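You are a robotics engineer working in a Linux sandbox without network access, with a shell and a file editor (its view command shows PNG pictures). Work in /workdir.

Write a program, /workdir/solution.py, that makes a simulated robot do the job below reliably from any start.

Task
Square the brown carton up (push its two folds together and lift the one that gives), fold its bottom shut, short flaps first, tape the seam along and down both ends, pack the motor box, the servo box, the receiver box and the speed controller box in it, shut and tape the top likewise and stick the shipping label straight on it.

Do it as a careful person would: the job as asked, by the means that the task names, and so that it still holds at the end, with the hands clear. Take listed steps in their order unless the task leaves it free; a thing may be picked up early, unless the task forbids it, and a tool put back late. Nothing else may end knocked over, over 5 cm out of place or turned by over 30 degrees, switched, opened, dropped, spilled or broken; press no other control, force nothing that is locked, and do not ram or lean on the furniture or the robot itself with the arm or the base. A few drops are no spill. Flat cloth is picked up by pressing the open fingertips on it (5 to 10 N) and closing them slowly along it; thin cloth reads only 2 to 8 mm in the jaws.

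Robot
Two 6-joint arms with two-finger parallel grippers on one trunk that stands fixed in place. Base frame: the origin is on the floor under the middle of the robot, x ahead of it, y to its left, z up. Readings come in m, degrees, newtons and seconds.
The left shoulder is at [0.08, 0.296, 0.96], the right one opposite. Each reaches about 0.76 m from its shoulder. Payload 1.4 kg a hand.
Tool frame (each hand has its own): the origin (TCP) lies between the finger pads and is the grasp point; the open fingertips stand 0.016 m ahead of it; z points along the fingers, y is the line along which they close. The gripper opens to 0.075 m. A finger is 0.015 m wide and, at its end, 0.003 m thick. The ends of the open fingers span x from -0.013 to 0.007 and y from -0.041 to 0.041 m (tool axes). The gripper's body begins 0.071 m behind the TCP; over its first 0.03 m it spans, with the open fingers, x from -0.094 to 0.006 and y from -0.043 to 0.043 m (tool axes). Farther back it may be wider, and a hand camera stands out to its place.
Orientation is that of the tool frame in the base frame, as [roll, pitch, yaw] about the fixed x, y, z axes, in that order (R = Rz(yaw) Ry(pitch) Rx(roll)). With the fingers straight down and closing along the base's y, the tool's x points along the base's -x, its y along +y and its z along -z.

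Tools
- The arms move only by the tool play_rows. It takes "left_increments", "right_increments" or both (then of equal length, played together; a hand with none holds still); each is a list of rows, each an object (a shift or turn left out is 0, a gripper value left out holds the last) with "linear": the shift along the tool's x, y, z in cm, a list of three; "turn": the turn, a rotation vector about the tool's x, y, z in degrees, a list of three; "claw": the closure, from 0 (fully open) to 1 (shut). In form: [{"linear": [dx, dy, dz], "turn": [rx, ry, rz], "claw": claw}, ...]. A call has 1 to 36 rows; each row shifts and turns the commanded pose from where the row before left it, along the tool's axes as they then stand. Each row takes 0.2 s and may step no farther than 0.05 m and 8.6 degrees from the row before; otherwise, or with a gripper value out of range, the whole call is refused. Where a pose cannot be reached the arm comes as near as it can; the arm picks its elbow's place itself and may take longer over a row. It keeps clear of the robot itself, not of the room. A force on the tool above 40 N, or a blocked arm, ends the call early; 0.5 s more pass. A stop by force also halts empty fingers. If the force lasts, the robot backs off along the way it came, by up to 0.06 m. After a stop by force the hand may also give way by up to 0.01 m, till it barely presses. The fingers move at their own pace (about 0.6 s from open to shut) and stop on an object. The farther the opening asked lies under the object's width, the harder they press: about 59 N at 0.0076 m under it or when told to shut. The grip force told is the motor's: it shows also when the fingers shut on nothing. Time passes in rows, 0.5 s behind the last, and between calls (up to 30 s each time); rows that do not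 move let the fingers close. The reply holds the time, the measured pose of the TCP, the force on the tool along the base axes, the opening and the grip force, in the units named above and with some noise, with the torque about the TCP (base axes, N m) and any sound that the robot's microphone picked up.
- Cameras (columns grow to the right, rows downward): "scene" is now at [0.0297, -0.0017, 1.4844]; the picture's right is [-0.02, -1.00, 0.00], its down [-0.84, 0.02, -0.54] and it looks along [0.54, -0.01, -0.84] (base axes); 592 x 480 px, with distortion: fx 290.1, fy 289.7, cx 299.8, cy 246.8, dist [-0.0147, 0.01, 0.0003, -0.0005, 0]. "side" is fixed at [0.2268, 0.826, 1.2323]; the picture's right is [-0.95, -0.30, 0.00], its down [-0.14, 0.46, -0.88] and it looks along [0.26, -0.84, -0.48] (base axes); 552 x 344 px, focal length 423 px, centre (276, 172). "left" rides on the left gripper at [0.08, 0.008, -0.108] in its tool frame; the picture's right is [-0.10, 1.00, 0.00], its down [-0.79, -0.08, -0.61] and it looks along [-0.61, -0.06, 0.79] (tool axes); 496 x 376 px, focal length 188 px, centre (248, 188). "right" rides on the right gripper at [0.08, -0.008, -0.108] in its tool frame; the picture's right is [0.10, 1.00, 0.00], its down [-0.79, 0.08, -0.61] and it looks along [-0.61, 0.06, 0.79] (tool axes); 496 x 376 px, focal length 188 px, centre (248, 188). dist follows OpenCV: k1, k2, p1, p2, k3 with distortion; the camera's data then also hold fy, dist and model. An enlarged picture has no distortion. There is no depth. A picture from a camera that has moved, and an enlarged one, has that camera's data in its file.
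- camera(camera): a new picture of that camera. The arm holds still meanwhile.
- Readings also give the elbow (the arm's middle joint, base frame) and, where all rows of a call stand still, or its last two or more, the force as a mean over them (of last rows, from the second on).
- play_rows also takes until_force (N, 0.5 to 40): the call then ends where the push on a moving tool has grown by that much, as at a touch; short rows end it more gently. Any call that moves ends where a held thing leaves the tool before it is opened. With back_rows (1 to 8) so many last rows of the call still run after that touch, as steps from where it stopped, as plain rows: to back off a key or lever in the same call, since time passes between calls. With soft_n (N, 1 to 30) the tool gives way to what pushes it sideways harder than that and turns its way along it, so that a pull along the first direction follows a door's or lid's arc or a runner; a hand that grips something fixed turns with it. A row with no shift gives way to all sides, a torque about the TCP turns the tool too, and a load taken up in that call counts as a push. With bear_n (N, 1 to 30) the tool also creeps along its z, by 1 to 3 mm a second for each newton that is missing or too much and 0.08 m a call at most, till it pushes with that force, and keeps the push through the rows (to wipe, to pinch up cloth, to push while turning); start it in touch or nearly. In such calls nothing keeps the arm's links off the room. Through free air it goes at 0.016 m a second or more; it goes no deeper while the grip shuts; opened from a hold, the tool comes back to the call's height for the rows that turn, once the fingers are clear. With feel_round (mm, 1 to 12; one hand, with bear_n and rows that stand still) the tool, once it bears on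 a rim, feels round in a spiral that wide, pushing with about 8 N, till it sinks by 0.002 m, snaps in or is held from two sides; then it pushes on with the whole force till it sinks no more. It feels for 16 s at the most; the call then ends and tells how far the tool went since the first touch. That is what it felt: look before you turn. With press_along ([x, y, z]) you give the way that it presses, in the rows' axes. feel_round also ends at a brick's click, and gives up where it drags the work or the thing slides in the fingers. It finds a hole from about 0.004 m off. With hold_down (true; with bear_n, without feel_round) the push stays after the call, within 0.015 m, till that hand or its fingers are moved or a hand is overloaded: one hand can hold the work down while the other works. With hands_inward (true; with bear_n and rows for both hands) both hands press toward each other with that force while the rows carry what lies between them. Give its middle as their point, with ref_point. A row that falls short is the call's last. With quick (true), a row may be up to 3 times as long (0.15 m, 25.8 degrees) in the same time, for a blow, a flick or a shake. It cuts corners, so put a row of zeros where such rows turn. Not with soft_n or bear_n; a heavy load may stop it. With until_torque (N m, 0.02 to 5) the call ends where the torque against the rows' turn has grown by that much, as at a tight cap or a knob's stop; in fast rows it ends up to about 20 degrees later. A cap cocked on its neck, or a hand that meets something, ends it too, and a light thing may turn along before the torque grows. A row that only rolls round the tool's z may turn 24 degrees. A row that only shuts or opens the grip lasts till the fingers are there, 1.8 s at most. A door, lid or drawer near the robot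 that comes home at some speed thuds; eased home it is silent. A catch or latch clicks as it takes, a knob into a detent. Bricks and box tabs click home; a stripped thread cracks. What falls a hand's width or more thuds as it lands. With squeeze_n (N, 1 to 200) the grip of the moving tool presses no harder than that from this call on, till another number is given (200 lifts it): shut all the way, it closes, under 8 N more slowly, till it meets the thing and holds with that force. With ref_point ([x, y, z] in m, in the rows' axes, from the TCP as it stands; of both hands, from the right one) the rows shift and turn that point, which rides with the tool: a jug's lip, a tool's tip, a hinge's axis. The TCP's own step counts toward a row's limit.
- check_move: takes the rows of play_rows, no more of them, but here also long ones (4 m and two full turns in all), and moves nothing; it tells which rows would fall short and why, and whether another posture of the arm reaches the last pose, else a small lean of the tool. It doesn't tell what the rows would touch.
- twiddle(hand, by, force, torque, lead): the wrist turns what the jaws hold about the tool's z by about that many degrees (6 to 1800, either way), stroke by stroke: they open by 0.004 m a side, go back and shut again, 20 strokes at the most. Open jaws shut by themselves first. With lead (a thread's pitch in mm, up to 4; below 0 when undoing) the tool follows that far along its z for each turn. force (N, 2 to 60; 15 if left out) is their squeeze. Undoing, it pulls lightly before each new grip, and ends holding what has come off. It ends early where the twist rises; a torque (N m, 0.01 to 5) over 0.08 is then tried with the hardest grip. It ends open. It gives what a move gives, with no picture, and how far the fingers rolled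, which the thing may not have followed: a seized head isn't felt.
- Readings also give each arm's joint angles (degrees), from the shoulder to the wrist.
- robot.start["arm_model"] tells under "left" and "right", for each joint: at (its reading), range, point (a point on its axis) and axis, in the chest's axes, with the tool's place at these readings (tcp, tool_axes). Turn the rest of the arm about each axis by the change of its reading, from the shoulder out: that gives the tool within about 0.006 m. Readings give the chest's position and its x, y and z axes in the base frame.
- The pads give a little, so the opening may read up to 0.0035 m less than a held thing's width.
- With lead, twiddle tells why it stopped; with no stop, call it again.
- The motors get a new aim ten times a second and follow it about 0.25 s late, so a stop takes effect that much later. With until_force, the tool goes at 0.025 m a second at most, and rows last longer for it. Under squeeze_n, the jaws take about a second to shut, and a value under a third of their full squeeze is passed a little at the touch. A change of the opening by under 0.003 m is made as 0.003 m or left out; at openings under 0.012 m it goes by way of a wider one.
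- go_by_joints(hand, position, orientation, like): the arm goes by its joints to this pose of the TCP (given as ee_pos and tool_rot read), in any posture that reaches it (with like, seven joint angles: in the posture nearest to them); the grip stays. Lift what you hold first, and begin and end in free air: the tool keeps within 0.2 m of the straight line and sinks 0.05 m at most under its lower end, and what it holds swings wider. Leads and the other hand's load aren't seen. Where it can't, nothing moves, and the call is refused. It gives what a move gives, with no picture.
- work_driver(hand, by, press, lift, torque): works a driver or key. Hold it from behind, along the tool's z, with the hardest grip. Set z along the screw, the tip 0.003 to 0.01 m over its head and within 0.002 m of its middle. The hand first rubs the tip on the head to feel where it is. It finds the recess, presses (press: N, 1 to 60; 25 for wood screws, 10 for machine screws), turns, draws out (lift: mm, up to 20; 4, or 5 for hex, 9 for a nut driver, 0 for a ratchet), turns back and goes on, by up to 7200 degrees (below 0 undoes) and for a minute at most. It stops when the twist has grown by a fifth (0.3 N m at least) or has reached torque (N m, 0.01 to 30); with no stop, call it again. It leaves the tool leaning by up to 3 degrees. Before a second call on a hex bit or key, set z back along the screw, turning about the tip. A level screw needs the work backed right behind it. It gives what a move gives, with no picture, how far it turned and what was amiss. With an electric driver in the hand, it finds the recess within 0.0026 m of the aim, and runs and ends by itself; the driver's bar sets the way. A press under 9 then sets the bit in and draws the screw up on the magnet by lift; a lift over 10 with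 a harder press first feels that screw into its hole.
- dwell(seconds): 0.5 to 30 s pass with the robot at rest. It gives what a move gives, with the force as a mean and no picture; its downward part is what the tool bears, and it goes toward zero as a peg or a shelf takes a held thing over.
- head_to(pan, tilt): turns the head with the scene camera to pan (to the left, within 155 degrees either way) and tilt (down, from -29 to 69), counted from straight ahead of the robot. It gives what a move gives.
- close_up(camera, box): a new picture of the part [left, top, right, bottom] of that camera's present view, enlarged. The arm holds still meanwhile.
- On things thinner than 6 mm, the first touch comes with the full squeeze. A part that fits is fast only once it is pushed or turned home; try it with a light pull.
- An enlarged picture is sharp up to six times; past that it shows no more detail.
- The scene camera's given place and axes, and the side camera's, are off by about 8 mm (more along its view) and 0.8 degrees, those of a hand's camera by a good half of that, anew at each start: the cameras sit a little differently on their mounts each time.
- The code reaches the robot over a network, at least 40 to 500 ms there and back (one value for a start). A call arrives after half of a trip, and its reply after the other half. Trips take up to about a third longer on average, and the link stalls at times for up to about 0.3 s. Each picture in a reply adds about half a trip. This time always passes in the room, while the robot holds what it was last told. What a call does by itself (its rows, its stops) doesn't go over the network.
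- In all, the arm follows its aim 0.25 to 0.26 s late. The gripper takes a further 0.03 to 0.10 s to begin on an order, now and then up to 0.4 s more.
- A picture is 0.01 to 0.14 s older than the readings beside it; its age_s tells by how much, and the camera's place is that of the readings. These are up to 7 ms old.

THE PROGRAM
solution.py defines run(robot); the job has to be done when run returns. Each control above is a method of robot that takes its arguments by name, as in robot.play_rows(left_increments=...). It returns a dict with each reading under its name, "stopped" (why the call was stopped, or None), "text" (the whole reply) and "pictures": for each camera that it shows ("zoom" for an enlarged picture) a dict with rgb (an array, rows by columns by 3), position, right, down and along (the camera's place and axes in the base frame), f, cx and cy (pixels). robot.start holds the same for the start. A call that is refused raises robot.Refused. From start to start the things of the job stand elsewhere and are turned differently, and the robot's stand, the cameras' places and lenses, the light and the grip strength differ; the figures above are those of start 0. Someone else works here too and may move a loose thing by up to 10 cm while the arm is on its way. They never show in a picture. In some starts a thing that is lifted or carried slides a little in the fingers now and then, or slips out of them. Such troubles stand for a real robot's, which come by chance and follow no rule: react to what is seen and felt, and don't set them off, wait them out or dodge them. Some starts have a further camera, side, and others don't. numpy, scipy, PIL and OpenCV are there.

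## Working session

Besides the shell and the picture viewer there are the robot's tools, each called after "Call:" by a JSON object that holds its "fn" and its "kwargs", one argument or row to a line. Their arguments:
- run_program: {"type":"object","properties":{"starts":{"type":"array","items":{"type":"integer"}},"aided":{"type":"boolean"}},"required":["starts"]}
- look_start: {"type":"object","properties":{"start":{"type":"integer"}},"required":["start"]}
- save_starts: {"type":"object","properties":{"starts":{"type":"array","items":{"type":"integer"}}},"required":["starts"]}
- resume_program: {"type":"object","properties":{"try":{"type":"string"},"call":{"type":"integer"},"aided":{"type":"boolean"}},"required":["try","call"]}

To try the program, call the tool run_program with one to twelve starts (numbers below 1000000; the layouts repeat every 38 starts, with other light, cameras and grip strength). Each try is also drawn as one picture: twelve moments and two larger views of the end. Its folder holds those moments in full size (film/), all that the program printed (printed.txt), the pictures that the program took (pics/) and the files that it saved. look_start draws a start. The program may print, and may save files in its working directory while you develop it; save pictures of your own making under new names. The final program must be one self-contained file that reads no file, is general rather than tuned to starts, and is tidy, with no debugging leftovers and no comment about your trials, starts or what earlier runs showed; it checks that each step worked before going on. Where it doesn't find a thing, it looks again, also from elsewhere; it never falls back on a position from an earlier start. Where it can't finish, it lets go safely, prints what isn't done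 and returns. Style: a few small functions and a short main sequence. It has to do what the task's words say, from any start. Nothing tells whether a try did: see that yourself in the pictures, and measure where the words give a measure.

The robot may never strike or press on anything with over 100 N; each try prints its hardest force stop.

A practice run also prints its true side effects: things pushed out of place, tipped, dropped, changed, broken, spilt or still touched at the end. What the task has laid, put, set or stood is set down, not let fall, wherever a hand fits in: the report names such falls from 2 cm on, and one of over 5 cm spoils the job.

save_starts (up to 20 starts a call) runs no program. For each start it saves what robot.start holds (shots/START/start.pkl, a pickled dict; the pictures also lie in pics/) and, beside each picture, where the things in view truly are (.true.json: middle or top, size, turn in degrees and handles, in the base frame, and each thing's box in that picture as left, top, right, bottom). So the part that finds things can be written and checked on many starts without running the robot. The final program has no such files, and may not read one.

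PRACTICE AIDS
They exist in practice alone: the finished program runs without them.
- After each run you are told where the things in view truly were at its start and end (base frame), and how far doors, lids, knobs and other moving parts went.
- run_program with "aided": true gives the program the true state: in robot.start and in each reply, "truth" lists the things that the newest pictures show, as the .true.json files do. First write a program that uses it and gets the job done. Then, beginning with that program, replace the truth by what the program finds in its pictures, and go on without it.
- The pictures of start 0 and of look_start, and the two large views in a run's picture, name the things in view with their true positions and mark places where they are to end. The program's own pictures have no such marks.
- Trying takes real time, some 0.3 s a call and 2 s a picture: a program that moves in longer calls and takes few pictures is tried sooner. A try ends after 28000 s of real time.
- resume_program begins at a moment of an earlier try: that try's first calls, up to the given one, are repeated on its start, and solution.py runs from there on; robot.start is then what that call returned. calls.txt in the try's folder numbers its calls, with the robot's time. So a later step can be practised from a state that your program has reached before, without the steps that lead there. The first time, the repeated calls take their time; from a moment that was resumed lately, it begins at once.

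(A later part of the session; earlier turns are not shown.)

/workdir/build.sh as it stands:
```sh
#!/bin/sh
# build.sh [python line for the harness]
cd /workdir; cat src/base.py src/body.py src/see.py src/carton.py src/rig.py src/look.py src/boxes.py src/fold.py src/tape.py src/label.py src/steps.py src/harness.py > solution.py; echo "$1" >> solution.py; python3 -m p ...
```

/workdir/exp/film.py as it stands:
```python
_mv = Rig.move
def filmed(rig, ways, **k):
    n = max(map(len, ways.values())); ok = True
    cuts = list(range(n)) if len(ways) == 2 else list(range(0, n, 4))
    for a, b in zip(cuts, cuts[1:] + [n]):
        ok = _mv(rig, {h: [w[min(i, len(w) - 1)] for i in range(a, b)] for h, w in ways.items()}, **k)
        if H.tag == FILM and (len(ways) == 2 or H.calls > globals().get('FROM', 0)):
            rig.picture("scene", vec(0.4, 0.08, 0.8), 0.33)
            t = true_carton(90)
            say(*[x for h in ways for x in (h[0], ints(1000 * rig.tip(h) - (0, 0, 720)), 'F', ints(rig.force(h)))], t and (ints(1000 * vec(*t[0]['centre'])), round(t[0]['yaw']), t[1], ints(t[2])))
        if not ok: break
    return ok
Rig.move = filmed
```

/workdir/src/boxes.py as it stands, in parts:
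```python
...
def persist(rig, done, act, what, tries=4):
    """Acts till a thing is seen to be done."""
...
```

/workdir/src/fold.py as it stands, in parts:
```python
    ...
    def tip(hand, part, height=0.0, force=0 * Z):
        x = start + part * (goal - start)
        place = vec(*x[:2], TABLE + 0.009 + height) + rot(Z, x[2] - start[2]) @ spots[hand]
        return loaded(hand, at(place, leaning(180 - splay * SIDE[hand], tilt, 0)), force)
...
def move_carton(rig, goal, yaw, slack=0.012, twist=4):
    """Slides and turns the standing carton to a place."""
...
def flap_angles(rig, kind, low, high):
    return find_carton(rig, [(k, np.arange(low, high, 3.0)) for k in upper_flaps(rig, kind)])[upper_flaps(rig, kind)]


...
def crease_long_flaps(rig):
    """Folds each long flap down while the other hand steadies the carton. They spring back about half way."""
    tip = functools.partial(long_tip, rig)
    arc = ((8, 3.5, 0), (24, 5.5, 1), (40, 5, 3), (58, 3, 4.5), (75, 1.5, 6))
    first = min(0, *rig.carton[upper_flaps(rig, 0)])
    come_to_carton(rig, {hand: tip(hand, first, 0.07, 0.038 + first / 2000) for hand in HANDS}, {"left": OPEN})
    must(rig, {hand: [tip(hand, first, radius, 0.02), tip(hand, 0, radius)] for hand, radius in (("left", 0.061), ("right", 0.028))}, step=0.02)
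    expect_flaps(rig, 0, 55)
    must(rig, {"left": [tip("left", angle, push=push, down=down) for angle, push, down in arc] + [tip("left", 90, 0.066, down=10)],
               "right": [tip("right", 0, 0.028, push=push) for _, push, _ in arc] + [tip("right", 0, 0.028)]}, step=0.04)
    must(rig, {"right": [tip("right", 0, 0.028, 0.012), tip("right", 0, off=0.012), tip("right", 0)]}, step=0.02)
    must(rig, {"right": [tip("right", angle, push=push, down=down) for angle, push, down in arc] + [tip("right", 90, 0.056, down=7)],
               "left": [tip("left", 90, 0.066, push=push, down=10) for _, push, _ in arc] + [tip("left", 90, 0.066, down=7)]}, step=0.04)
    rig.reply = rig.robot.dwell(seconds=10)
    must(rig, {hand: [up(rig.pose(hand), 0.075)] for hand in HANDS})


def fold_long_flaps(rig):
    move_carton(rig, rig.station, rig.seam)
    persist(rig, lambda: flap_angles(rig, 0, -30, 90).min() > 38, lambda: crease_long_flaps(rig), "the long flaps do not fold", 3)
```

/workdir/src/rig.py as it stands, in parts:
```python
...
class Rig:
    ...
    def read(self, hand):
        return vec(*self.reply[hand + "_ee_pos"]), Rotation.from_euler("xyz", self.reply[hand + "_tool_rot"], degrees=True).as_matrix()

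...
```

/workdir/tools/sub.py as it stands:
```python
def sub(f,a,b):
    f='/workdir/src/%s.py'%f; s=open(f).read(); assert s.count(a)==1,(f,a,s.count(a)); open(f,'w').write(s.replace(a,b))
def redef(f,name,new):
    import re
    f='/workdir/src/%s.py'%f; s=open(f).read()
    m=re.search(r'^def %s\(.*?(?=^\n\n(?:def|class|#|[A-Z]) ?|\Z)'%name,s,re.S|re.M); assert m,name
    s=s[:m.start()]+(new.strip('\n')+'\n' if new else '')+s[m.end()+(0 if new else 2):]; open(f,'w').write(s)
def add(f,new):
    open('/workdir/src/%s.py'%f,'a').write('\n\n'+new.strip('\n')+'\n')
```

View /workdir/v/b.png

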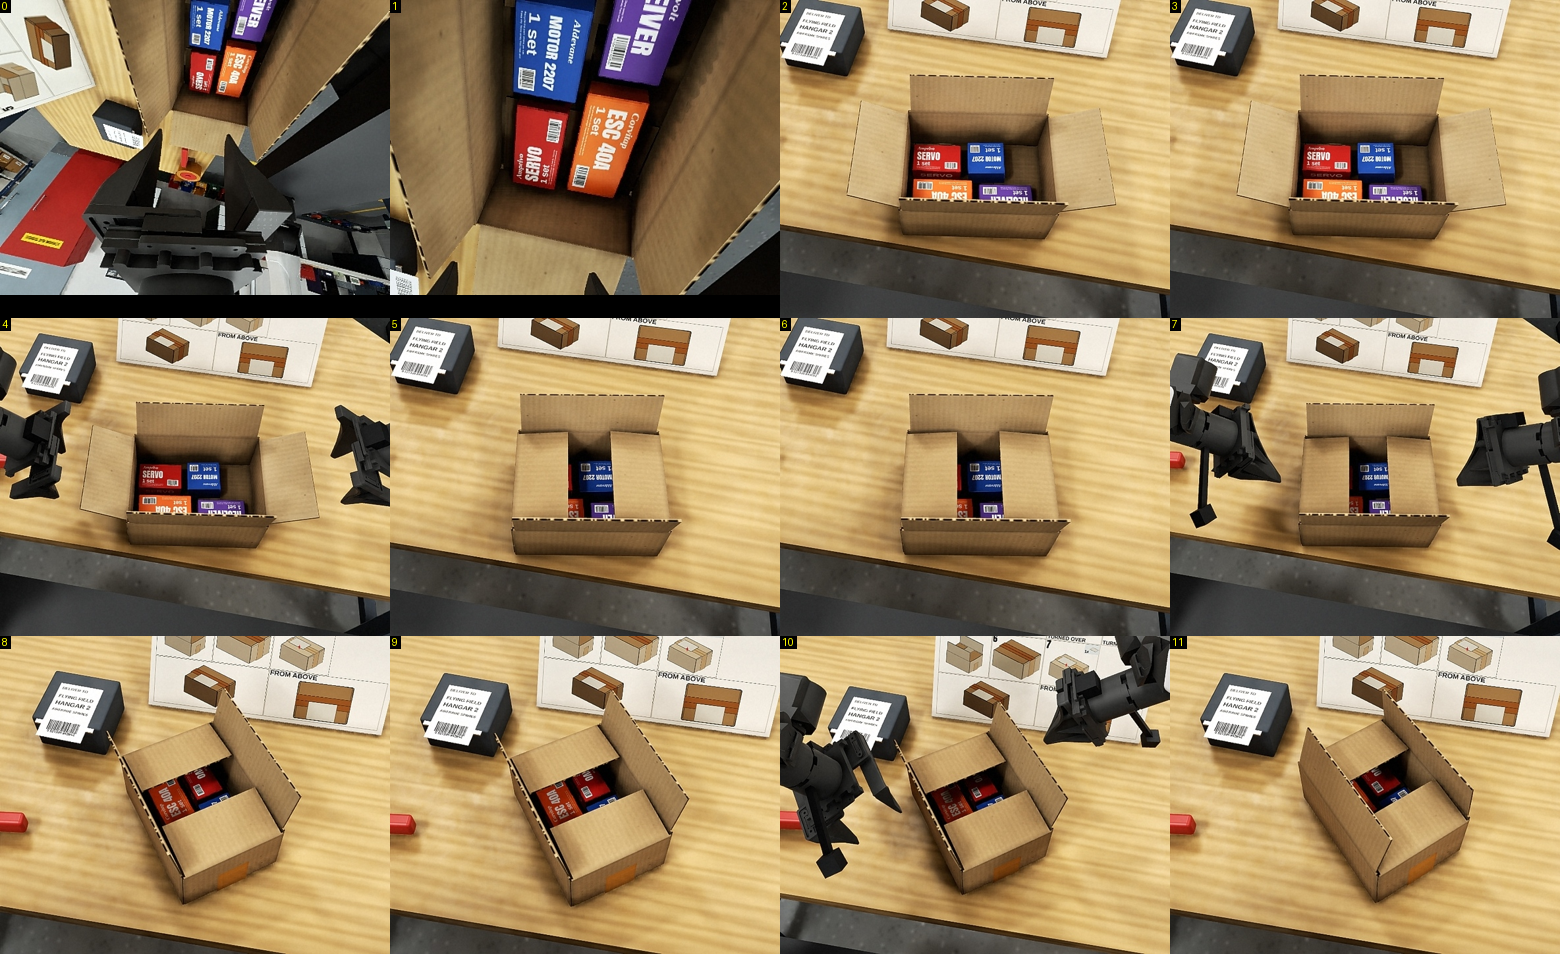

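```bash
cd /workdir; for d in runs/109_* runs/110_* runs/120_*; do echo -n "$d: "; grep -B1 "fold_short_flaps done\|fold_long_flaps done" $d/log.txt | grep carton | sed 's/.*carton r\([0-9]*\) [^|]*| \([-0-9 ]*\) s.*/r\1[\2]/' | tr '\n' ' '; grep -c "fold_long_flaps stopped" $d/log.txt; done; cat src/tape.py | head -150
```

```text
runs/109_start0: r90[87 87] r90[57 54] 0
runs/109_start1: r90[90 78] r90[57 54] r270[78 81] r270[48 48] 0
runs/109_start2: 0
runs/109_start3: r90[87 81] r90[57 54] r270[75 75] r270[48 54] 0
runs/109_start5: r90[81 90] r90[57 54] r270[78 87] r270[48 54] 0
runs/109_start7: 0
runs/110_start0: r90[90 81] r90[57 54] r270[84 75] r270[48 54] 0
runs/110_start11: 0
runs/110_start12: 0
runs/110_start13: 0
runs/110_start14: r90[87 90] r90[57 54] r270[93 84] r270[54 54] 0
runs/110_start2: r90[90 87] r90[57 54] r270[75 87] r270[48 57] 0
runs/110_start6: r90[90 87] r90[57 54] r270[78 87] r270[48 54] 0
runs/110_start7: r90[90 87] r90[57 54] r270[78 87] r270[48 54] 0
runs/120_start10: r90[87 90] r90[57 54] r270[75 84] r270[48 48] 0
runs/120_start11: r90[87 87] r90[57 54] r270[75 87] r270[48 54] 0
runs/120_start12: 0
runs/120_start13: r90[90 87] r90[57 54] r270[75 84] 2
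runs/120_start15: r90[90 78] r90[57 54] r270[78 93] r270[48 54] 0
runs/120_start4: 0
runs/120_start8: 0
runs/120_start9: r90[93 87] r90[57 54] r270[75 87] r270[48 54] 0


# the grip for taping, with the hand's camera toward the roll
TAPING = rot(Y, -10) @ rot(Z, 180)


def gun_grip(gun, grip=TAPING):
    """The hand's pose on the gun's handle, in a grip given as its turn against the gun."""
    roller, axes = gun
    return roller + axes @ vec(-0.21, 0.033, -0.004), axes @ grip @ DOWN


def in_hand(points, grip=TAPING):
    """Points of the gun in the axes of the hand that holds it."""
    p, R = gun_grip((np.zeros(3), LEVEL), grip)
    return (points - p) @ R


def gun_ease(rig, guns, grip):
    return rig.ease("left", [up(gun_grip(gun, grip), height) for gun in guns for height in (0.01, 0.1)], 0.06, ["tape gun", "right", "table"])


def moving_grip(rig, *guns):
    """The grip with the most room at all these places of the gun."""
    return max([rot(Y, -lean) for lean in range(0, 51, 5)] + [TAPING], key=lambda grip: min(gun_ease(rig, guns, grip), 0.03))


def gun_balls(grip=TAPING):
    return np.column_stack([in_hand(GUN_BALLS[:, :3], grip), GUN_BALLS[:, 3]])


def take_gun(rig, grip):
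    park(rig, ["left"])
    gun = find(rig, "tape gun")
    rig.travel("left", up(gun_grip(gun, grip), 0.07), opening=0.06)
    gun = spot_handle(rig.picture("left"), gun)
    if gun is None:
        raise Trouble("the tape gun has been moved")
    pose = gun_grip(gun, grip)
    pick_up(rig, "left", "tape gun", pose, gun_balls(grip), 0.021, FULL)
    rig.home = rig.home or gun
    rig.weight["left"] = 4.0, in_hand(vec(-0.125, 0.04, 0), grip)
    must(rig, {"left": [up(pose, 0.1)]}, step=0.02)


def put_gun(rig, gun, grip):
    set_down(rig, "left", gun_grip(gun, grip))
    note(rig, "tape gun", gun)


def gun_rests(rig, home):
    """Places for the gun at which the hand can take it either way round, the handiest first."""
    front, _, left = rig.edges
    others = rig.things["feeder"] + rig.things["card"] + [(vec(*rig.station, TABLE), LEVEL, vec(0.3, 0.2, 0.1))]
    others += [block for name in BOXES for block in rig.things.get(name, ())]
    for spot, turn in itertools.product(table_spots(rig, vec(0.36, 0.42), 0.05), (0, -10, 10)):
        axes = rot(Z, heading(spot - vec(0.06, 0.3, 0)) + 85 + turn)
        gun = spot + 0.029 * Z - axes @ vec(-0.21, 0.033, 0), axes
        hub = gun[0] + axes @ HUB_PLACE
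        if hub[0] > front + 0.065 and hub[1] < left - 0.09 and clearance(np.column_stack([gun[0] + GUN_BALLS[:, :3] @ axes.T, GUN_BALLS[:, 3]]), others) > 0.015:
            if gun_ease(rig, [gun], TAPING) > 0.02 and gun_ease(rig, [gun, home], moving_grip(rig, gun, home)) > 0.004:
                yield gun


def move_gun(rig, goal, slack):
    def there():
        park(rig)
        roller, axes = find(rig, "tape gun")
        return np.linalg.norm(roller - goal[0] + (axes - goal[1]) @ HUB_PLACE) < slack and np.linalg.norm(turn_of(axes.T @ goal[1])) < 10

    def act():
        grip = moving_grip(rig, rig.seen["tape gun"], goal)
        take_gun(rig, grip)
        put_gun(rig, goal, grip)
    persist(rig, there, act, "the tape gun does not come to its place")


def ready_gun(rig):
    """Lays the gun across, so that the hand can take it in the turned grip."""
    park(rig)
    rig.rest = next(gun_rests(rig, find(rig, "tape gun")), None)
    if rig.rest is None:
        raise Trouble("there is no room to turn the tape gun")
    move_gun(rig, rig.rest, 0.03)


def return_gun(rig):
    if rig.home:
        move_gun(rig, rig.home, 0.03)


def holding(rig, height, down=0.0, back=0.0, dip=0.0):
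    """The right hand's aim with its open fingers on both long flaps, near the far end. dip: how far the left finger is turned down."""
    top, s, n = stance(rig, HINGE[rig.roll] + 0.007)
    lean = rot(Z, -122) @ s
    R = frame(-Z * cosd(70) - lean * sind(70), x=lean) @ rot(Z, -dip)
    return loaded("right", at(top + 0.058 * s - 0.008 * n + height * Z, R), -down * Z - back * s)


def hold_flaps(rig):
    """Presses the long flaps shut, the left one first, lest a fingertip get under it."""
    rig.travel("right", holding(rig, 0.085, dip=12), opening=OPEN)
    expect_flaps(rig, 0, 90)
    must(rig, {"right": [holding(rig, 0.06, dip=12), holding(rig, 0.03, 4, dip=12), holding(rig, 0.012, 7, dip=10), holding(rig, 0.003, 10), holding(rig, 0, 15, 2)]}, step=0.02)
    follow_carton(rig, 0.03)


def roller_at(rig, along, height, tilt, ahead=0.0, down=0.0):
    """The left hand's aim for the gun's roller at a place by the seam, pushing ahead and down."""
    top, s, n = stance(rig, HINGE[rig.roll] + 0.002)
    nose = -Z * cosd(tilt) - s * sind(tilt)
    gun = top + along * s + height * Z, np.column_stack([nose, np.cross(nose, n), -n])
    return loaded("left", gun_grip(gun), ahead * s - down * Z, in_hand(np.zeros(3)))


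def taping_room(rig, place, yaw):
    """The least room that the carton, the arms and the gun would have while taping at a place."""
    trial, fixed, rooms = copy.copy(rig), FIXED + rig.things["feeder"] + rig.things["card"], []
    for trial.roll in HINGE:
        trial.carton = np.r_[place, yaw, 90, np.zeros(8)]
        points = (-0.15, -0.02, -8), (-0.14, -0.04, -8), (-0.118, 0.022, -8), (0.135, -0.008, 55), (0.118, -0.06, 55), (0.16, -0.06, 35)
        left = np.array([joints_for("left", *roller_at(trial, *point)) for point in points])
        right = np.array([joints_for("right", *pose) for pose in (holding(trial, 0), holding(trial, 0.085), long_tip(trial, "right", 0, 0.07, 0.038))])
        balls, (middle, s, n) = arm_balls("left", left, 0.02, gun_balls()), stance(trial, TABLE + 0.05)
        rooms += [clearance(balls, fixed).min(), clearance(balls[:3], [], arm_balls("right", right, OPEN)[0]).min() - 0.015, 2 * leeway(left), 2 * leeway(right),
                  clearance(np.r_[middle, 0.12][None], fixed)]
    return min(rooms)


def choose_station(rig):
    """Settles where the carton stands while it is shut and taped, and the heading of its seam."""
    near = rolling_place(rig)[0]
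    trials = [(vec(x, y), yaw) for x in np.arange(near, max(near, 0.44) + 0.011, 0.01) for y in np.arange(0, 0.11, 0.02) for yaw in range(24, 46, 3)]
    rig.station, rig.seam = max(trials, key=lambda trial: taping_room(rig, *trial))


def roller_place(rig):
    """Where the roller is: along the seam, across it and over it."""
    (p, R), (top, s, n) = rig.pose("left"), stance(rig, HINGE[rig.roll] + 0.002)
    return (p + R @ in_hand(np.zeros(3)) - top) @ np.column_stack([s, n, Z])


def roll_tape(rig, shift, *legs):
    """Leads the roller along legs of way points, shifted along and across the seam, and steers it back onto the seam after each."""
    _, s, n = stance(rig)
    for leg in legs:
        rig.move({"left": [(p + shift[0] * s + shift[1] * n, R) for p, R in [roller_at(rig, *point) for point in leg]]}, step=0.009, turn=5)
        shift[1] -= np.clip(0.7 * roller_place(rig)[1], -0.008, 0.008)
```

```bash
cd /workdir; ./build.sh "$(sed 's/vec(0.4, 0.08, 0.8), 0.33/vec(0.43, 0.08, 0.82), 0.17/' exp/film.py)
RESUME=(120,13,14); LAST=15; FILM='expt'; FROM=999; LOUD=1
def expt(rig):
    H.calls = 516; expect(rig, vec(0.428, 0.078), 36); flap_angles(rig, 0, -30, 90); crease_long_flaps(rig); flap_angles(rig, 0, -30, 90)
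STEPS[14]=expt"
```

```text
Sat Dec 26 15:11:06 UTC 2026
```

Call:
{"fn": "resume_program", "kwargs": {
  "try": "120_start13",
  "call": 516,
  "aided": true
}}

```text
start 13: the program ran to its end; ended at 1679 s after 54 calls; force stops 0; side effects: none; picture: runs/124_start13/film.png
truly, at the start (base frame, m): brown carton middle [0.443, 0.134, 0.722], turned -88.0 degrees; motor box middle [0.613, -0.344, 0.739], turned 100.0 degrees; brown carton inside top [0.398, 0.132, 0.798], turned -88.0 degrees; servo box middle [0.315, -0.319, 0.735], turned -142.0 degrees; receiver box middle [0.466, -0.326, 0.732], turned -60.0 degrees; speed controller box middle [0.459, -0.215, 0.734], turned 32.0 degrees; shipping label middle [0.563, 0.313, 0.795], turned -94.0 degrees; brown carton right bottom flap middle [0.365, -0.049, 0.724], turned to -0.0 degrees (shut 90.0, open 0.0); brown carton back bottom flap middle [0.36, -0.019, 0.731], turned to 0.0 degrees (shut 90.0, open 0.0); brown carton right wall middle [0.45, -0.046, 0.724], turned to 2.0 degrees (shut 90.0, open 0.0); brown carton back wall middle [0.449, -0.016, 0.731], turned to 178.0 degrees (shut 90.0, open 0.0); brown carton right top flap middle [0.535, -0.043, 0.724], turned to -0.0 degrees (shut 90.0, open 0.0); brown carton back top flap middle [0.537, -0.012, 0.731], turned to 0.0 degrees (shut 90.0, open 0.0); brown carton front bottom flap middle [0.354, 0.131, 0.722], turned to 0.0 degrees (shut 90.0, open 0.0); brown carton left bottom flap middle [0.357, 0.161, 0.728], turned to 0.0 degrees (shut 90.0, open 0.0); red tape gun middle [0.514, 0.502, 0.749], turned 13.0 degrees
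truly, at the end (base frame, m): brown carton middle [0.473, 0.014, 0.772], turned -145.0 degrees; motor box middle [0.433, 0.043, 0.745], turned 35.0 degrees; brown carton inside top [0.429, 0.077, 0.728], turned -145.0 degrees; servo box middle [0.497, 0.084, 0.742], turned -144.0 degrees; receiver box middle [0.373, 0.076, 0.739], turned 36.0 degrees; speed controller box middle [0.454, 0.127, 0.741], turned 36.0 degrees; shipping label middle [0.563, 0.313, 0.795], turned -94.0 degrees; red tape gun middle [0.341, 0.487, 0.749], turned 97.0 degrees; hexacopter third motor middle [0.462, -0.769, 1.048], turned to -0.0 degrees (shut 0.0, open 360.0)
truly, parts that move: brown carton right bottom flap turns from 90 (shut) to 0 (open) degrees: -0 at the start, -0.1 to 144.1 on the way, 89.7 at the end; brown carton back bottom flap turns from 90 (shut) to 0 (open) degrees: 0 at the start, 0 to 90.3 on the way, 90 at the end; brown carton right wall turns from 90 (shut) to 0 (open) degrees: 2 at the start, 2 to 135 on the way, 90.1 at the end; brown carton back wall turns from 90 (shut) to 0 (open) degrees: 178 at the start, 45 to 178 on the way, 89.9 at the end; brown carton right top flap turns from 90 (shut) to 0 (open) degrees: -0 at the start, -107.7 to 137.4 on the way, 87.3 at the end; brown carton back top flap turns from 90 (shut) to 0 (open) degrees: 0 at the start, -23.3 to 90.2 on the way, 52.9 at the end; brown carton front bottom flap turns from 90 (shut) to 0 (open) degrees: 0 at the start, 0 to 90.3 on the way, 90 at the end; brown carton left bottom flap turns from 90 (shut) to 0 (open) degrees: 0 at the start, -0.5 to 144.8 on the way, 89.7 at the end
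   #517 carton r270 427 77 36 90 | -12 -6 s0.13 err -1 1 0 0 ?
   #529 l 339 192 145 F 0 2 2 r 487 -4 129 F 4 1 0 ('473 14 772', -144, 91.0, '90 ? 90 ? -12 -10 83 83')
   #531 l 355 172 149 F -5 3 1 r 477 10 129 F 7 -1 0 ('471 16 772', -145, 91.0, '90 ? 90 ? -6 -3 83 82')
   #533 l 362 164 149 F -8 2 -1 r 474 12 129 F 10 0 -3 ('469 17 772', -145, 91.0, '90 ? 90 ? -5 7 83 82')
   #535 l 371 149 147 F -4 4 7 r 474 13 132 F 1 -4 0 ('475 11 772', -144, 91.0, '90 90 ? ? 9 14 83 83')
   #537 l 379 137 141 F -10 10 10 r 475 13 132 F 8 -3 2 ('478 10 772', -144, 90.1, '90 90 ? ? 11 28 84 84')
   #539 l 390 123 126 F -7 2 5 r 477 13 133 F -2 -3 0 ('478 10 772', -144, 90.1, '90 90 ? ? 10 48 87 87')
   #541 l 395 116 111 F 0 0 8 r 478 12 132 F 3 -3 0 ('478 10 772', -144, 90.1, '90 90 ? ? 8 64 88 88')
   #543 l 395 116 88 F 1 -2 7 r 477 12 132 F 1 1 -1 ('473 13 772', -145, 90.1, '? 90 90 90 3 89 90 90')
   #546 r 468 21 166 F 6 -1 1 l 395 116 87 F 3 -2 4 ('473 14 773', -145, 90.1, '? 90 90 90 10 90 90 90')
   #548 r 458 36 164 F 7 -2 1 l 396 116 87 F -4 2 2 ('473 14 773', -145, 90.1, '? 90 90 90 23 90 90 90')
   #550 r 450 47 155 F 4 -3 6 l 395 115 87 F 0 1 3 ('473 14 772', -145, 90.1, '? 90 90 90 38 90 90 90')
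   #552 r 442 57 141 F 2 -2 7 l 396 117 87 F -2 0 3 ('473 14 772', -145, 90.1, '? 90 90 90 55 90 90 90')
   #554 r 437 64 123 F -2 -3 6 l 396 117 87 F 2 -2 2 ('473 14 772', -145, 90.1, '90 90 90 ? 74 90 90 90')
   #556 r 438 60 106 F -6 -3 7 l 395 116 87 F -2 0 2 ('473 14 772', -145, 90.1, '90 90 90 ? 90 89 90 90')
   #559 l 395 115 162 F -1 1 -3 r 439 62 179 F 3 2 -2 ('473 14 772', -145, 90.1, '90 90 ? ? 53 53 87 87')
   #570 carton r270 427 77 35 90 | 48 60 s0.13 err -1 0 0 0 ?
== 15 expt done: call 570, clock 1677, cpu 7
```

```bash
cd /workdir; python3 - <<'EOF'
exec(open('/workdir/tools/sub.py').read())
sub('fold','''[tip("right", 0, 0.028)]}, step=0.04)''','''[tip("right", 0, 0.028)]}, step=0.006)''')
sub('fold','''[tip("left", 90, 0.066, down=7)]}, step=0.04)''','''[tip("left", 90, 0.066, down=7)]}, step=0.008)''')
redef('fold','fold_long_flaps','''
def fold_long_flaps(rig):
    def folded():
        move_carton(rig, rig.station, rig.seam, *slack)
        return flap_angles(rig, 0, -30, 90).min() > 38

    def act():
        slack[:] = 0.02, 7
        crease_long_flaps(rig)
    slack = [0.012, 4]
    persist(rig, folded, act, "the long flaps do not fold", 3)
''')
EOF
sed -n 150,342p src/tape.py
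```

```text
def clamp(rig, back, height, ahead=0.0, down=0.0):
    """The right hand's aim with one finger on the taped seam and the other behind the near end wall."""
    top, s, n = stance(rig, HINGE[rig.roll] + 0.002)
    R = frame(s * sind(30) - Z * cosd(30), x=n)
    point = TIP + 0.039 * np.sign(R[:, 1] @ s) * Y
    return loaded("right", at(top - (0.0464 + back) * s + height * Z, R, point), ahead * s - down * Z, point)


def start_strip(rig, shift):
    """Rolls the tape up the near end and onto the held flaps, and takes the holding hand away. Tells whether it has taken."""
    p, R = roller_at(rig, -0.15, -0.02, -8)
    rig.travel("left", (p - 0.05 * stance(rig)[2], R))
    must(rig, {"left": [(p, R)]}, step=0.015)
    rig.heard = ""
    roll_tape(rig, shift, [(-0.14, -0.04, -8)], [(-0.116, -0.04, -8, 5)])
    shift[0] = np.clip(roller_place(rig)[0] + 0.12, -0.01, 0.025)
    roll_tape(rig, shift, [(-0.12, -0.04, -8, 4.5), (-0.12, -0.002, -8, 4.5), (-0.12, 0.012, -8, 4), (-0.114, 0.024, -8, 2), (-0.092, 0.024, -6)])
    for height in (0.034, 0.044):
        if roller_place(rig)[0] < shift[0] - 0.106:
            roll_tape(rig, shift, [(-0.088, height, -6)])
    roll_tape(rig, shift, [(-0.088, 0.012, -6, 0, 2)])
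    if roller_place(rig)[0] < shift[0] - 0.104:
        return False
    roll_tape(rig, shift, [(-0.085, 0.012, -6, 0, 8)], [(-0.063, 0.012, -2, 0, 8)])
    p, R = holding(rig, 0.05)
    must(rig, {"right": [(p, R), (p + 0.015 * Z + 0.11 * stance(rig)[2], R)]})
    return "rip" in rig.heard and "snap" not in rig.heard


def lay_strip(rig, shift):
    """Rolls the tape along the seam till the roller drops over the far edge, while the right hand keeps the carton from sliding."""
    roll_tape(rig, shift, [(-0.005, 0.012, 8, 0, 8)], [(0.055, 0.012, 25, 0, 8)])
    follow_carton(rig, 0.03)
    rig.travel("right", clamp(rig, 0.02, 0.03))
    rig.move({"right": [clamp(rig, 0.01, 0.005), clamp(rig, 0, 0, 0, 10)]}, step=0.01)
    roll_tape(rig, shift, [(0.075, 0.012, 38, 0, 5), (0.085, 0.012, 47, 0, 2)])
    edge, _, level = roller_place(rig)
    for along in np.arange(0.112, 0.16, 0.006):
        roll_tape(rig, shift, [(along, level - 0.022, 49)])
        ahead, _, height = roller_place(rig)
        if height < level - 0.013:
            break
        if height > level - 0.005:
            edge = ahead
    shift[0] = np.clip(edge + 0.019, ahead - 0.02, ahead - 0.002) - 0.12


def end_strip(rig, shift):
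    """Rolls the tape down the far end, where the blade cuts it as the gun is tilted."""
    rig.move({"right": [clamp(rig, 0, 0, 4, 10)]})
    rig.heard = ""
    roll_tape(rig, shift, [(0.12, -0.012, 52), (0.12, -0.012, 52, -5)])
    for _ in range(2):
        if "rip" not in rig.heard:
            shift[0] -= 0.005
            roll_tape(rig, shift, [(0.12, -0.012, 52, -5)])
    roll_tape(rig, shift, [(0.12, -0.03, 54, -5), (0.12, -0.061, 55, -5)])
    for tilt in (45, 35, 28, 21):
        if "snap" not in rig.heard:
            roll_tape(rig, shift, [(0.12, -0.061, tilt, -5)])
    roll_tape(rig, shift, [(0.125, -0.06, 38), (0.145, -0.055, 38)])
    rig.move({"right": [clamp(rig, 0, 0, 0, 5), clamp(rig, 0.01, 0.03), clamp(rig, 0.03, 0.06)]})


def run_tape(rig):
    if bare_seam(rig) > 7:
        fold_long_flaps(rig)
    else:
        move_carton(rig, rig.station, rig.seam)
    take_gun(rig, TAPING)
    if follow_carton(rig, 0.11) > 0.012:
        raise Trouble("the carton has been moved")
    hold_flaps(rig)
    shift = np.zeros(2)
    if start_strip(rig, shift):
        lay_strip(rig, shift)
        end_strip(rig, shift)
    else:
        rig.move({"left": [up(rig.pose("left"), 0.03), roller_at(rig, -0.15, 0.04, -8)]}, step=0.02)
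        rig.move({"right": [up(rig.pose("right"), 0.07)]})
        expect_flaps(rig, 0, 55)
    park(rig, ["right"])
    put_gun(rig, rig.rest, TAPING)


def bare_spots(rig, pic, line):
    """At how many places of a line the colour is neither fuller nor glossier than that of the card on either side."""
    def colour(aside):
        u, v = np.clip(project(pic, line + np.multiply.outer((-aside, aside), stance(rig)[2])[:, None]).astype(int), 0, np.array(pic["shown"].shape[::-1]) - 1).T
        return colours(pic["rgb"])[1:, v, u]
    return ((1, 2) @ np.maximum(colour(0.005).min(axis=2) - colour(0.04).max(axis=2), 0) < 0.11).sum()


def tail(rig, end):
    """Places down the near (-1) or the far (1) end of the carton that the tape should cover."""
    top, s, _ = stance(rig, HINGE[rig.roll] + 0.002)
    return [top + 0.109 * end * s - depth * Z for depth in (0.012, 0.018, 0.024)]


def bare_seam(rig):
    """At how many of fifteen places along the seam and down the near end the head sees no tape."""
    find_carton(rig)
    top, s, _ = stance(rig, HINGE[rig.roll] + 0.002)
    return bare_spots(rig, rig.picture("scene", top, 0.2), [top + along * s for along in np.linspace(-0.095, 0.095, 12)] + tail(rig, -1))


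def far_end_picture(rig):
    """The end that the head cannot see, through the left hand's open fingers."""
    top, s, _ = stance(rig, HINGE[rig.roll])

    def view(turn, tilt):
        way = rig.carton[2] + turn
        return top + 0.11 * s + 0.085 * rot(Z, way) @ X + 0.065 * Z, leaning(180, tilt, way + 180)
    turn, tilt = max(itertools.product(range(30, 61, 5), range(0, 41, 10)), key=lambda v: min(rig.ease("left", [view(*v)], OPEN), 0.025) - (v[0] + v[1]) / 1e4)
    rig.travel("left", view(turn, tilt), opening=OPEN)
    return rig.picture("left", top + 0.11 * s, 0.1)


def taped(rig):
    """Whether the tape shows along the seam and down both ends."""
    return bare_seam(rig) <= 1 and bare_spots(rig, far_end_picture(rig), tail(rig, 1)) <= 1


def tape_seam(rig):
    persist(rig, lambda: taped(rig), lambda: run_tape(rig), "the tape does not hold", 3)


def turn_upright(rig):
    roll_to(rig, 180, rolling_place(rig) + (0.03, 0))
    roll_to(rig, 270, packing_place(rig))
    move_carton(rig, packing_place(rig), 90)


def packing_place(rig):
    return vec(max(0.38, rig.edges[0] + 0.065), 0.0)


def slot_grip(name):
    """The lean and the offset with which a box is held for its place in the carton."""
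    _, where, along = SLOTS[name]
    return 6 + 150 * (where + along), along, 0


def slot_way(rig, name, shift=0.0):
    """The right hand's poses from over the carton down to a box's place in it."""
    floor, s, n = stance(rig, TABLE + 0.0075)
    (lane, where, _), (lean, along, _), half = SLOTS[name], slot_grip(name), rig.seen[name][2]
    poses = []
    for height, out, extra in ((0.19, 1, 18 - lean), (0.12, 1, (18 - lean) / 4), (0.075, 1, 0), (0.048, 0.15, 0), (0.004, 0, 0)):
        axes = rot(Z, rig.carton[2]) @ rot(X, -9 if lane > 0 else 7 * (1 - out)) @ rot(Y, -extra)
        middle = floor + (half[2] + height) * Z + (lane + out * (0.008 - 0.75 * lane)) * n + (where + shift - out * (where + along - 0.015) * (out == 1 or where > 0)) * s
        poses.append(box_grip((middle, axes, half), lean, along))
    return poses


def in_carton(rig, name):
    """Whether the right hand's camera sees a box of this colour in the carton."""
    floor, s, n = stance(rig, TABLE + 0.02)
    rig.travel("right", slot_way(rig, name)[0])
    pic = rig.picture("right", floor, 0.16)
    inside = covered(pic, project(pic, floor + CUBE * (0.103, 0.073, 0.015) @ np.array([s, n, Z])))
    return (coloured(pic, *BOXES[name][1]) & inside).sum() * pixel_size(pic, floor) ** 2 > 0.0006


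def pack_box(rig, name):
    def grip(block):
        return best_grip(rig, "right", name, block, [slot_grip(name)])
    flap_angles(rig, 2, -90, 30)
    for _ in range(2):
        if not grip(find(rig, name)):
            shift_box(rig, name, [("right", vec(0.36, -0.34), grip)])
            park(rig)
    if not grip(rig.seen[name]):
        raise Trouble("the %s cannot be taken" % name)
    take_box(rig, "right", name, *grip(rig.seen[name]))
    rig.travel("right", slot_way(rig, name)[0])
    slide = check_hold(rig, "right", name, *slot_grip(name)[:2], 0.013)
    way = slot_way(rig, name, -slide)
    must(rig, {"right": way[1:-1]}, step=0.015)
    for shift in (0, -0.008, 0.008):
        over, place = slot_way(rig, name, shift - slide)[-2:]
        rig.move({"right": [over]})
        rig.move({"right": [place]}, step=0.01, until_force=14)
        if rig.pose("right")[0][2] < place[0][2] + 0.008:
            break
    release(rig, "right", 0.011)
    rig.move({"right": way[-2::-1]}, step=0.025)


def pack(rig):
    for name in SLOTS:
        persist(rig, lambda: in_carton(rig, name), lambda: pack_box(rig, name), "the %s does not get into the carton" % name)
```

```bash
cd /workdir; python3 - <<'EOF'
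exec(open('/workdir/tools/sub.py').read())
redef('fold','fold_long_flaps','''
def fold_long_flaps(rig):
    def act():
        move_carton(rig, rig.station, rig.seam)
        crease_long_flaps(rig)
    persist(rig, lambda: flap_angles(rig, 0, -30, 90).min() > 38, act, "the long flaps do not fold")
''')
sub('tape','''        fold_long_flaps(rig)
    else:
        move_carton(rig, rig.station, rig.seam)
''','''        fold_long_flaps(rig)
    move_carton(rig, rig.station, rig.seam)
''')
EOF
./build.sh "RESUME=(120,13,14); LAST=18; LOUD=1"
```

```text
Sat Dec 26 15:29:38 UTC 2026
```

Call:
{"fn": "resume_program", "kwargs": {
  "try": "120_start13",
  "call": 506,
  "aided": true
}}

```text
start 13: the program ran to its end; ended at 1961 s after 134 calls; force stops 0; side effects: none; picture: runs/125_start13/film.png
truly, at the start (base frame, m): brown carton middle [0.443, 0.134, 0.722], turned -88.0 degrees; motor box middle [0.613, -0.344, 0.739], turned 100.0 degrees; brown carton inside top [0.398, 0.132, 0.798], turned -88.0 degrees; servo box middle [0.315, -0.319, 0.735], turned -142.0 degrees; receiver box middle [0.466, -0.326, 0.732], turned -60.0 degrees; speed controller box middle [0.459, -0.215, 0.734], turned 32.0 degrees; shipping label middle [0.563, 0.313, 0.795], turned -94.0 degrees; brown carton right bottom flap middle [0.365, -0.049, 0.724], turned to -0.0 degrees (shut 90.0, open 0.0); brown carton back bottom flap middle [0.36, -0.019, 0.731], turned to 0.0 degrees (shut 90.0, open 0.0); brown carton right wall middle [0.45, -0.046, 0.724], turned to 2.0 degrees (shut 90.0, open 0.0); brown carton back wall middle [0.449, -0.016, 0.731], turned to 178.0 degrees (shut 90.0, open 0.0); brown carton right top flap middle [0.535,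 -0.043, 0.724], turned to -0.0 degrees (shut 90.0, open 0.0); brown carton back top flap middle [0.537, -0.012, 0.731], turned to 0.0 degrees (shut 90.0, open 0.0); brown carton front bottom flap middle [0.354, 0.131, 0.722], turned to 0.0 degrees (shut 90.0, open 0.0); brown carton left bottom flap middle [0.357, 0.161, 0.728], turned to 0.0 degrees (shut 90.0, open 0.0); red tape gun middle [0.514, 0.502, 0.749], turned 13.0 degrees
truly, at the end (base frame, m): brown carton middle [0.478, 0.015, 0.772], turned -149.0 degrees; motor box middle [0.441, 0.046, 0.745], turned 31.0 degrees; brown carton inside top [0.438, 0.08, 0.728], turned -149.0 degrees; servo box middle [0.507, 0.083, 0.742], turned -148.0 degrees; receiver box middle [0.382, 0.083, 0.739], turned 33.0 degrees; speed controller box middle [0.467, 0.129, 0.741], turned 33.0 degrees; shipping label middle [0.421, 0.095, 0.825], turned -59.0 degrees; hexacopter third motor middle [0.462, -0.769, 1.048], turned to -0.0 degrees (shut 0.0, open 360.0)
truly, parts that move: brown carton right bottom flap turns from 90 (shut) to 0 (open) degrees: -0 at the start, -0.1 to 144.1 on the way, 89.7 at the end; brown carton back bottom flap turns from 90 (shut) to 0 (open) degrees: 0 at the start, 0 to 90.3 on the way, 90 at the end; brown carton right wall turns from 90 (shut) to 0 (open) degrees: 2 at the start, 2 to 135 on the way, 90.1 at the end; brown carton back wall turns from 90 (shut) to 0 (open) degrees: 178 at the start, 45 to 178 on the way, 89.9 at the end; brown carton right top flap turns from 90 (shut) to 0 (open) degrees: -0 at the start, -107.7 to 137.4 on the way, 90 at the end; brown carton back top flap turns from 90 (shut) to 0 (open) degrees: 0 at the start, -23.3 to 90.3 on the way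, 90.3 at the end; brown carton front bottom flap turns from 90 (shut) to 0 (open) degrees: 0 at the start, 0 to 90.3 on the way, 90 at the end; brown carton left bottom flap turns from 90 (shut) to 0 (open) degrees: 0 at the start, -0.5 to 144.8 on the way, 89.7 at the end
   #507 carton r270 360 0 98 90 | -12 -6 s0.16 err 0 0 0 -1 ?
   #508 carton r270 360 0 98 90 |  s0.17 err 0 0 0 -1 ?
   #517 carton r270 428 78 37 92 |  s0.15 err -2 -1 0 1 ?
   #531 carton r270 429 76 37 90 | 48 48 s0.14 err -1 0 0 1 ?
== 15 fold_long_flaps done: call 531, clock 1643, cpu 10
   #532 carton r270 429 76 37 90 |  s0.14 err -1 0 0 1 ?
   #534 carton r270 429 76 37 90 |  s0.14 err -1 0 0 1 ?
   #536 carton r270 429 76 37 90 | 48 48 s0.14 err -1 0 0 1 ?
   #537 carton r270 429 76 37 90 |  s0.14 err -1 0 0 1 ?
   #538 note tape gun [0.3391 0.4819 0.749 ] [-2. -5.  0.] 0
   #540 handle 0 6 0 ('err', '1 2 0', -1.2)
   #546 gun in hand 67 -19 9
   #550 gun in hand 67 -18 10
   #550 carton r270 432 68 33 90 |  s0.10 err -1 0 0 0 0 flaps ? 90 ? 90 88 90 90 90
   #554 tape_seam heard: rip
   #555 tape_seam heard: rip
   #557 tape_seam heard: rip
   #558 tape_seam heard: rip
   #560 tape_seam heard: rip, rip
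   #561 tape_seam heard: rip, rip
   #562 gun in hand 68 -22 7
   #562 carton r270 432 68 33 90 |  s0.10 err -1 0 0 0 0 flaps 90 ? ? 90 90 90 90 90
   #565 tape_seam heard: rip, rip
   #566 tape_seam heard: rip
   #572 tape_seam heard: rip
   #573 tape_seam heard: rip, snap, rip
   #578 tape_seam heard: snap
   #582 note tape gun [0.3406 0.488  0.749 ] [-147.  381. -237.] 65
   #584 carton r270 443 74 34 90 |  s0.10 err -1 1 0 1 ?
== 16 tape_seam done: call 588, clock 1799, cpu 10
   #590 note tape gun [0.3388 0.4836 0.749 ] [-2. -5.  0.] 1
   #591 note tape gun [0.3392 0.4838 0.749 ] [-2. -5.  0.] 0
   #593 handle 0 2 0 ('err', '-3 2 0', 0.5)
   #603 note tape gun [0.5064 0.5031 0.749 ] [165.  14.   0.] -82
   #605 note tape gun [0.5028 0.4956 0.749 ] [162.   7.   0.] -84
== 17 return_gun done: call 605, clock 1838, cpu 0
   #606 carton r270 443 74 34 90 |  s0.10 err -1 1 0 1 ?
   #607 carton r270 443 74 33 90 |  s0.10 err -1 1 0 0 ?
   #609 note label [0.5581 0.3103 0.795 ] [-5. -3.  0.] 0
   #613 note label [0.5592 0.3179 0.795 ] [-4.  5.  0.] 1
   #635 carton r270 438 81 31 90 |  s0.08 err 0 0 0 0 ?
   #636 carton r270 438 81 31 90 |  s0.08 err 0 1 0 0 ?
   #637 label at 0.1 -7 -21 0.825 turn 0.0
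   #638 carton r270 438 81 32 90 |  s0.08 err 0 0 0 1 ?
   #639 carton r270 438 81 32 92 |  s0.08 err -2 0 0 1 ?
   #640 label at 0.0 -7 -21 0.825 turn 0.0
== 18 label_carton done: call 640, clock 1935, cpu 24
```

```bash
cd /workdir; grep -n "spread_long_flaps done" -A60 runs/120_start9/log.txt | cut -c1-170; grep -n "spread_long_flaps done" -A22 runs/120_start11/log.txt | cut -c1-170
```

```text
94:== 12 spread_long_flaps done: call 481, clock 1139, cpu 7
95-   #488 carton r270 376 -2 92 90 | -57 -60 s0.17 err -1 -1 0 0 ?
96-Once more, since the speed controller box has been moved.
97-   #499 carton r270 376 -2 92 90 | -57 -60 s0.16 err -1 -1 0 0 ?
98-   #500 note speed controller box [ 0.3965 -0.2425  0.734 ] [ 13. -26.   0.] 89
99-   #515 note speed controller box [ 0.321 -0.25   0.734] [-59. -32. -59.] -30
100-   #541 carton r270 373 11 90 90 | -57 -60 s0.16 err -1 -1 0 -1 ?
101-   #567 carton r270 371 13 92 90 | -60 -57 s0.15 err 0 0 0 0 ?
102-   #583 pack stopped in row 5 (right hand): the force on the tool changed by as much as was asked; the commanded pose now lies on the row's lin
103-   #585 pack stopped in row 5 (right hand): the force on the tool changed by as much as was asked; the commanded pose now lies on the row's lin
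104-   #587 pack stopped in row 5 (right hand): the force on the tool changed by as much as was asked; the commanded pose now lies on the row's lin
105-   #598 carton r270 369 12 91 90 | -57 -60 s0.14 err -1 0 0 0 ?
106-== 13 pack done: call 619, clock 1394, cpu 27
107-   #621 carton r270 369 11 91 90 | -57 -60 s0.12 err -1 -1 0 0 ?
108-   #622 carton r270 369 11 91 90 |  s0.13 err -1 -1 0 0 ?
109-   #633 carton r270 369 11 91 90 | 75 87 s0.16 err -1 -1 0 -1 ?
110-== 14 fold_short_flaps done: call 633, clock 1461, cpu 9
111-   #634 carton r270 369 11 91 90 |  s0.16 err -1 -1 0 -1 ?
112-   #643 carton r270 428 76 38 90 |  s0.15 err -1 -1 0 -1 ?
113-   #644 carton r270 428 76 39 90 | -12 -6 s0.15 err -1 0 0 0 ?
114-   #658 carton r270 429 76 39 92 | 48 54 s0.15 err -2 -2 0 0 ?
115-== 15 fold_long_flaps done: call 658, clock 1546, cpu 8
116-   #659 carton r270 429 76 39 92 |  s0.15 err -2 -2 0 0 ?
117-   #661 carton r270 429 76 39 92 |  s0.15 err -2 -2 0 0 ?
118-   #663 carton r270 429 76 39 92 |  s0.16 err -2 -2 0 0 ?
119-   #664 carton r270 429 76 39 92 | 48 57 s0.15 err -2 -2 0 0 ?
120-   #665 note tape gun [0.3403 0.4846 0.749 ] [-1. -5.  0.] 1
121-   #667 handle 2 6 0 ('err', '0 -2 0', -0.3)
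122-   #673 gun in hand 67 -20 9
123-   #677 gun in hand 67 -20 8
124-   #677 carton r270 432 69 36 92 |  s0.11 err -2 -1 0 1 2 flaps ? 90 ? 90 89 90 90 90
125-   #680 roller (-0.14, -0.04, -8) at -138 -2 -41 al -8 shift 0 1 gap 22
126-   #681 tape_seam heard: rip
127-   #681 roller (-0.116, -0.04, -8, 5) at -113 0 -41 al -8 shift 0 1 gap 22
128-   #682 tape_seam heard: rip, rip
129-   #682 roller (-0.092, 0.024, -6) at -81 -1 24 al -7 shift 7 2 gap 22
130-   #683 tape_seam heard: rip
131-   #683 roller (-0.088, 0.012, -6, 0, 2) at -77 5 17 al -7 shift 7 -2 gap 22
132-   #684 roller (-0.085, 0.012, -6, 0, 8) at -77 0 14 al -6 shift 7 -2 gap 22
133-   #685 tape_seam heard: rip
134-   #685 roller (-0.063, 0.012, -2, 0, 8) at -57 0 14 al -2 shift 7 -2 gap 22
135-   #687 tape_seam heard: rip, rip
136-   #687 roller (-0.005, 0.012, 8, 0, 8) at -3 -1 13 al 8 shift 7 -1 gap 22
137-   #688 tape_seam heard: rip, rip
138-   #688 roller (0.055, 0.012, 25, 0, 8) at 58 -3 12 al 26 shift 7 1 gap 22
139-   #689 gun in hand 71 -22 6
140-   #689 carton r270 433 69 36 92 |  s0.10 err -2 -1 0 1 2 flaps 90 ? ? 90 90 90 90 90
141-   #690 tape_seam heard: rip
142-   #692 roller (0.085, 0.012, 47, 0, 2) at 96 2 11 al 46 shift 7 0 gap 22
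143-   #693 tape_seam heard: rip
144-   #693 roller (0.112, -0.010720842844878377, 49) at 101 -2 9 al 53 shift 7 1 gap 22
145-   #694 roller (0.11800000000000001, -0.010720842844878377, 49) at 105 -3 9 al 54 shift 7 3 gap 22
146-   #695 roller (0.12400000000000001, -0.010720842844878377, 49) at 110 -1 9 al 54 shift 7 4 gap 22
147-   #696 roller (0.13, -0.010720842844878377, 49) at 134 4 -6 al 50 shift 7 1 gap 22
148-   #698 tape_seam heard: rip
149-   #698 roller (0.12, -0.012, 52, -5) at 129 1 -12 al 52 shift 9 1 gap 22
150-   #699 tape_seam heard: rip, snap, rip
151-   #699 roller (0.12, -0.061, 55, -5) at 129 -2 -61 al 55 shift 9 2 gap 22
152-   #700 roller (0.145, -0.055, 38) at 161 3 -53 al 37 shift 9 0 gap 22
153-   #704 tape_seam heard: snap
154-   #708 note tape gun [0.34   0.4908 0.749 ] [-144.  378. -237.] 62
100:== 12 spread_long_flaps done: call 458, clock 1036, cpu 8
101-   #465 carton r270 372 -1 95 90 | -54 -60 s0.15 err -2 0 0 0 ?
102-   #492 carton r270 367 0 93 90 | -54 -60 s0.15 err -1 0 0 0 ?
103-   #520 carton r270 367 1 93 90 | -54 -60 s0.13 err -2 -1 0 0 ?
104-   #547 carton r270 363 -1 92 90 | -54 -60 s0.14 err -1 0 0 0 ?
105-== 13 pack done: call 568, clock 1229, cpu 23
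106-   #570 carton r270 363 -1 92 90 | -54 -60 s0.12 err -1 -1 0 0 ?
107-   #571 carton r270 363 -1 92 90 |  s0.12 err -1 -1 0 0 ?
108-   #583 carton r270 362 -3 92 90 | 75 87 s0.15 err -3 0 0 0 ?
109-== 14 fold_short_flaps done: call 583, clock 1296, cpu 10
110-   #584 carton r270 362 -3 92 90 |  s0.15 err -3 0 0 0 ?
111-   #594 carton r270 427 76 37 90 |  s0.14 err -1 0 0 0 ?
112-   #595 carton r270 427 76 37 90 | -12 -6 s0.14 err -1 0 0 0 ?
113-   #609 carton r270 429 72 37 92 | 48 54 s0.15 err -3 -2 0 1 ?
114-== 15 fold_long_flaps done: call 609, clock 1380, cpu 8
115-   #610 carton r270 429 72 37 92 |  s0.15 err -3 -2 0 1 ?
116-   #612 carton r270 429 72 37 92 |  s0.15 err -3 -2 0 1 ?
117-   #614 carton r270 429 72 37 92 |  s0.15 err -3 -2 0 1 ?
118-   #615 carton r270 429 72 37 92 | 48 54 s0.15 err -3 -2 0 1 ?
119-   #618 handle -1 2 0 ('err', '-2 1 0', -0.9)
120-   #624 gun in hand 70 -20 10
121-   #628 gun in hand 70 -20 11
122-   #628 carton r270 430 69 38 92 |  s0.13 err -2 -2 0 1 1 flaps 90 ? ? 90 90 90 90 90
```

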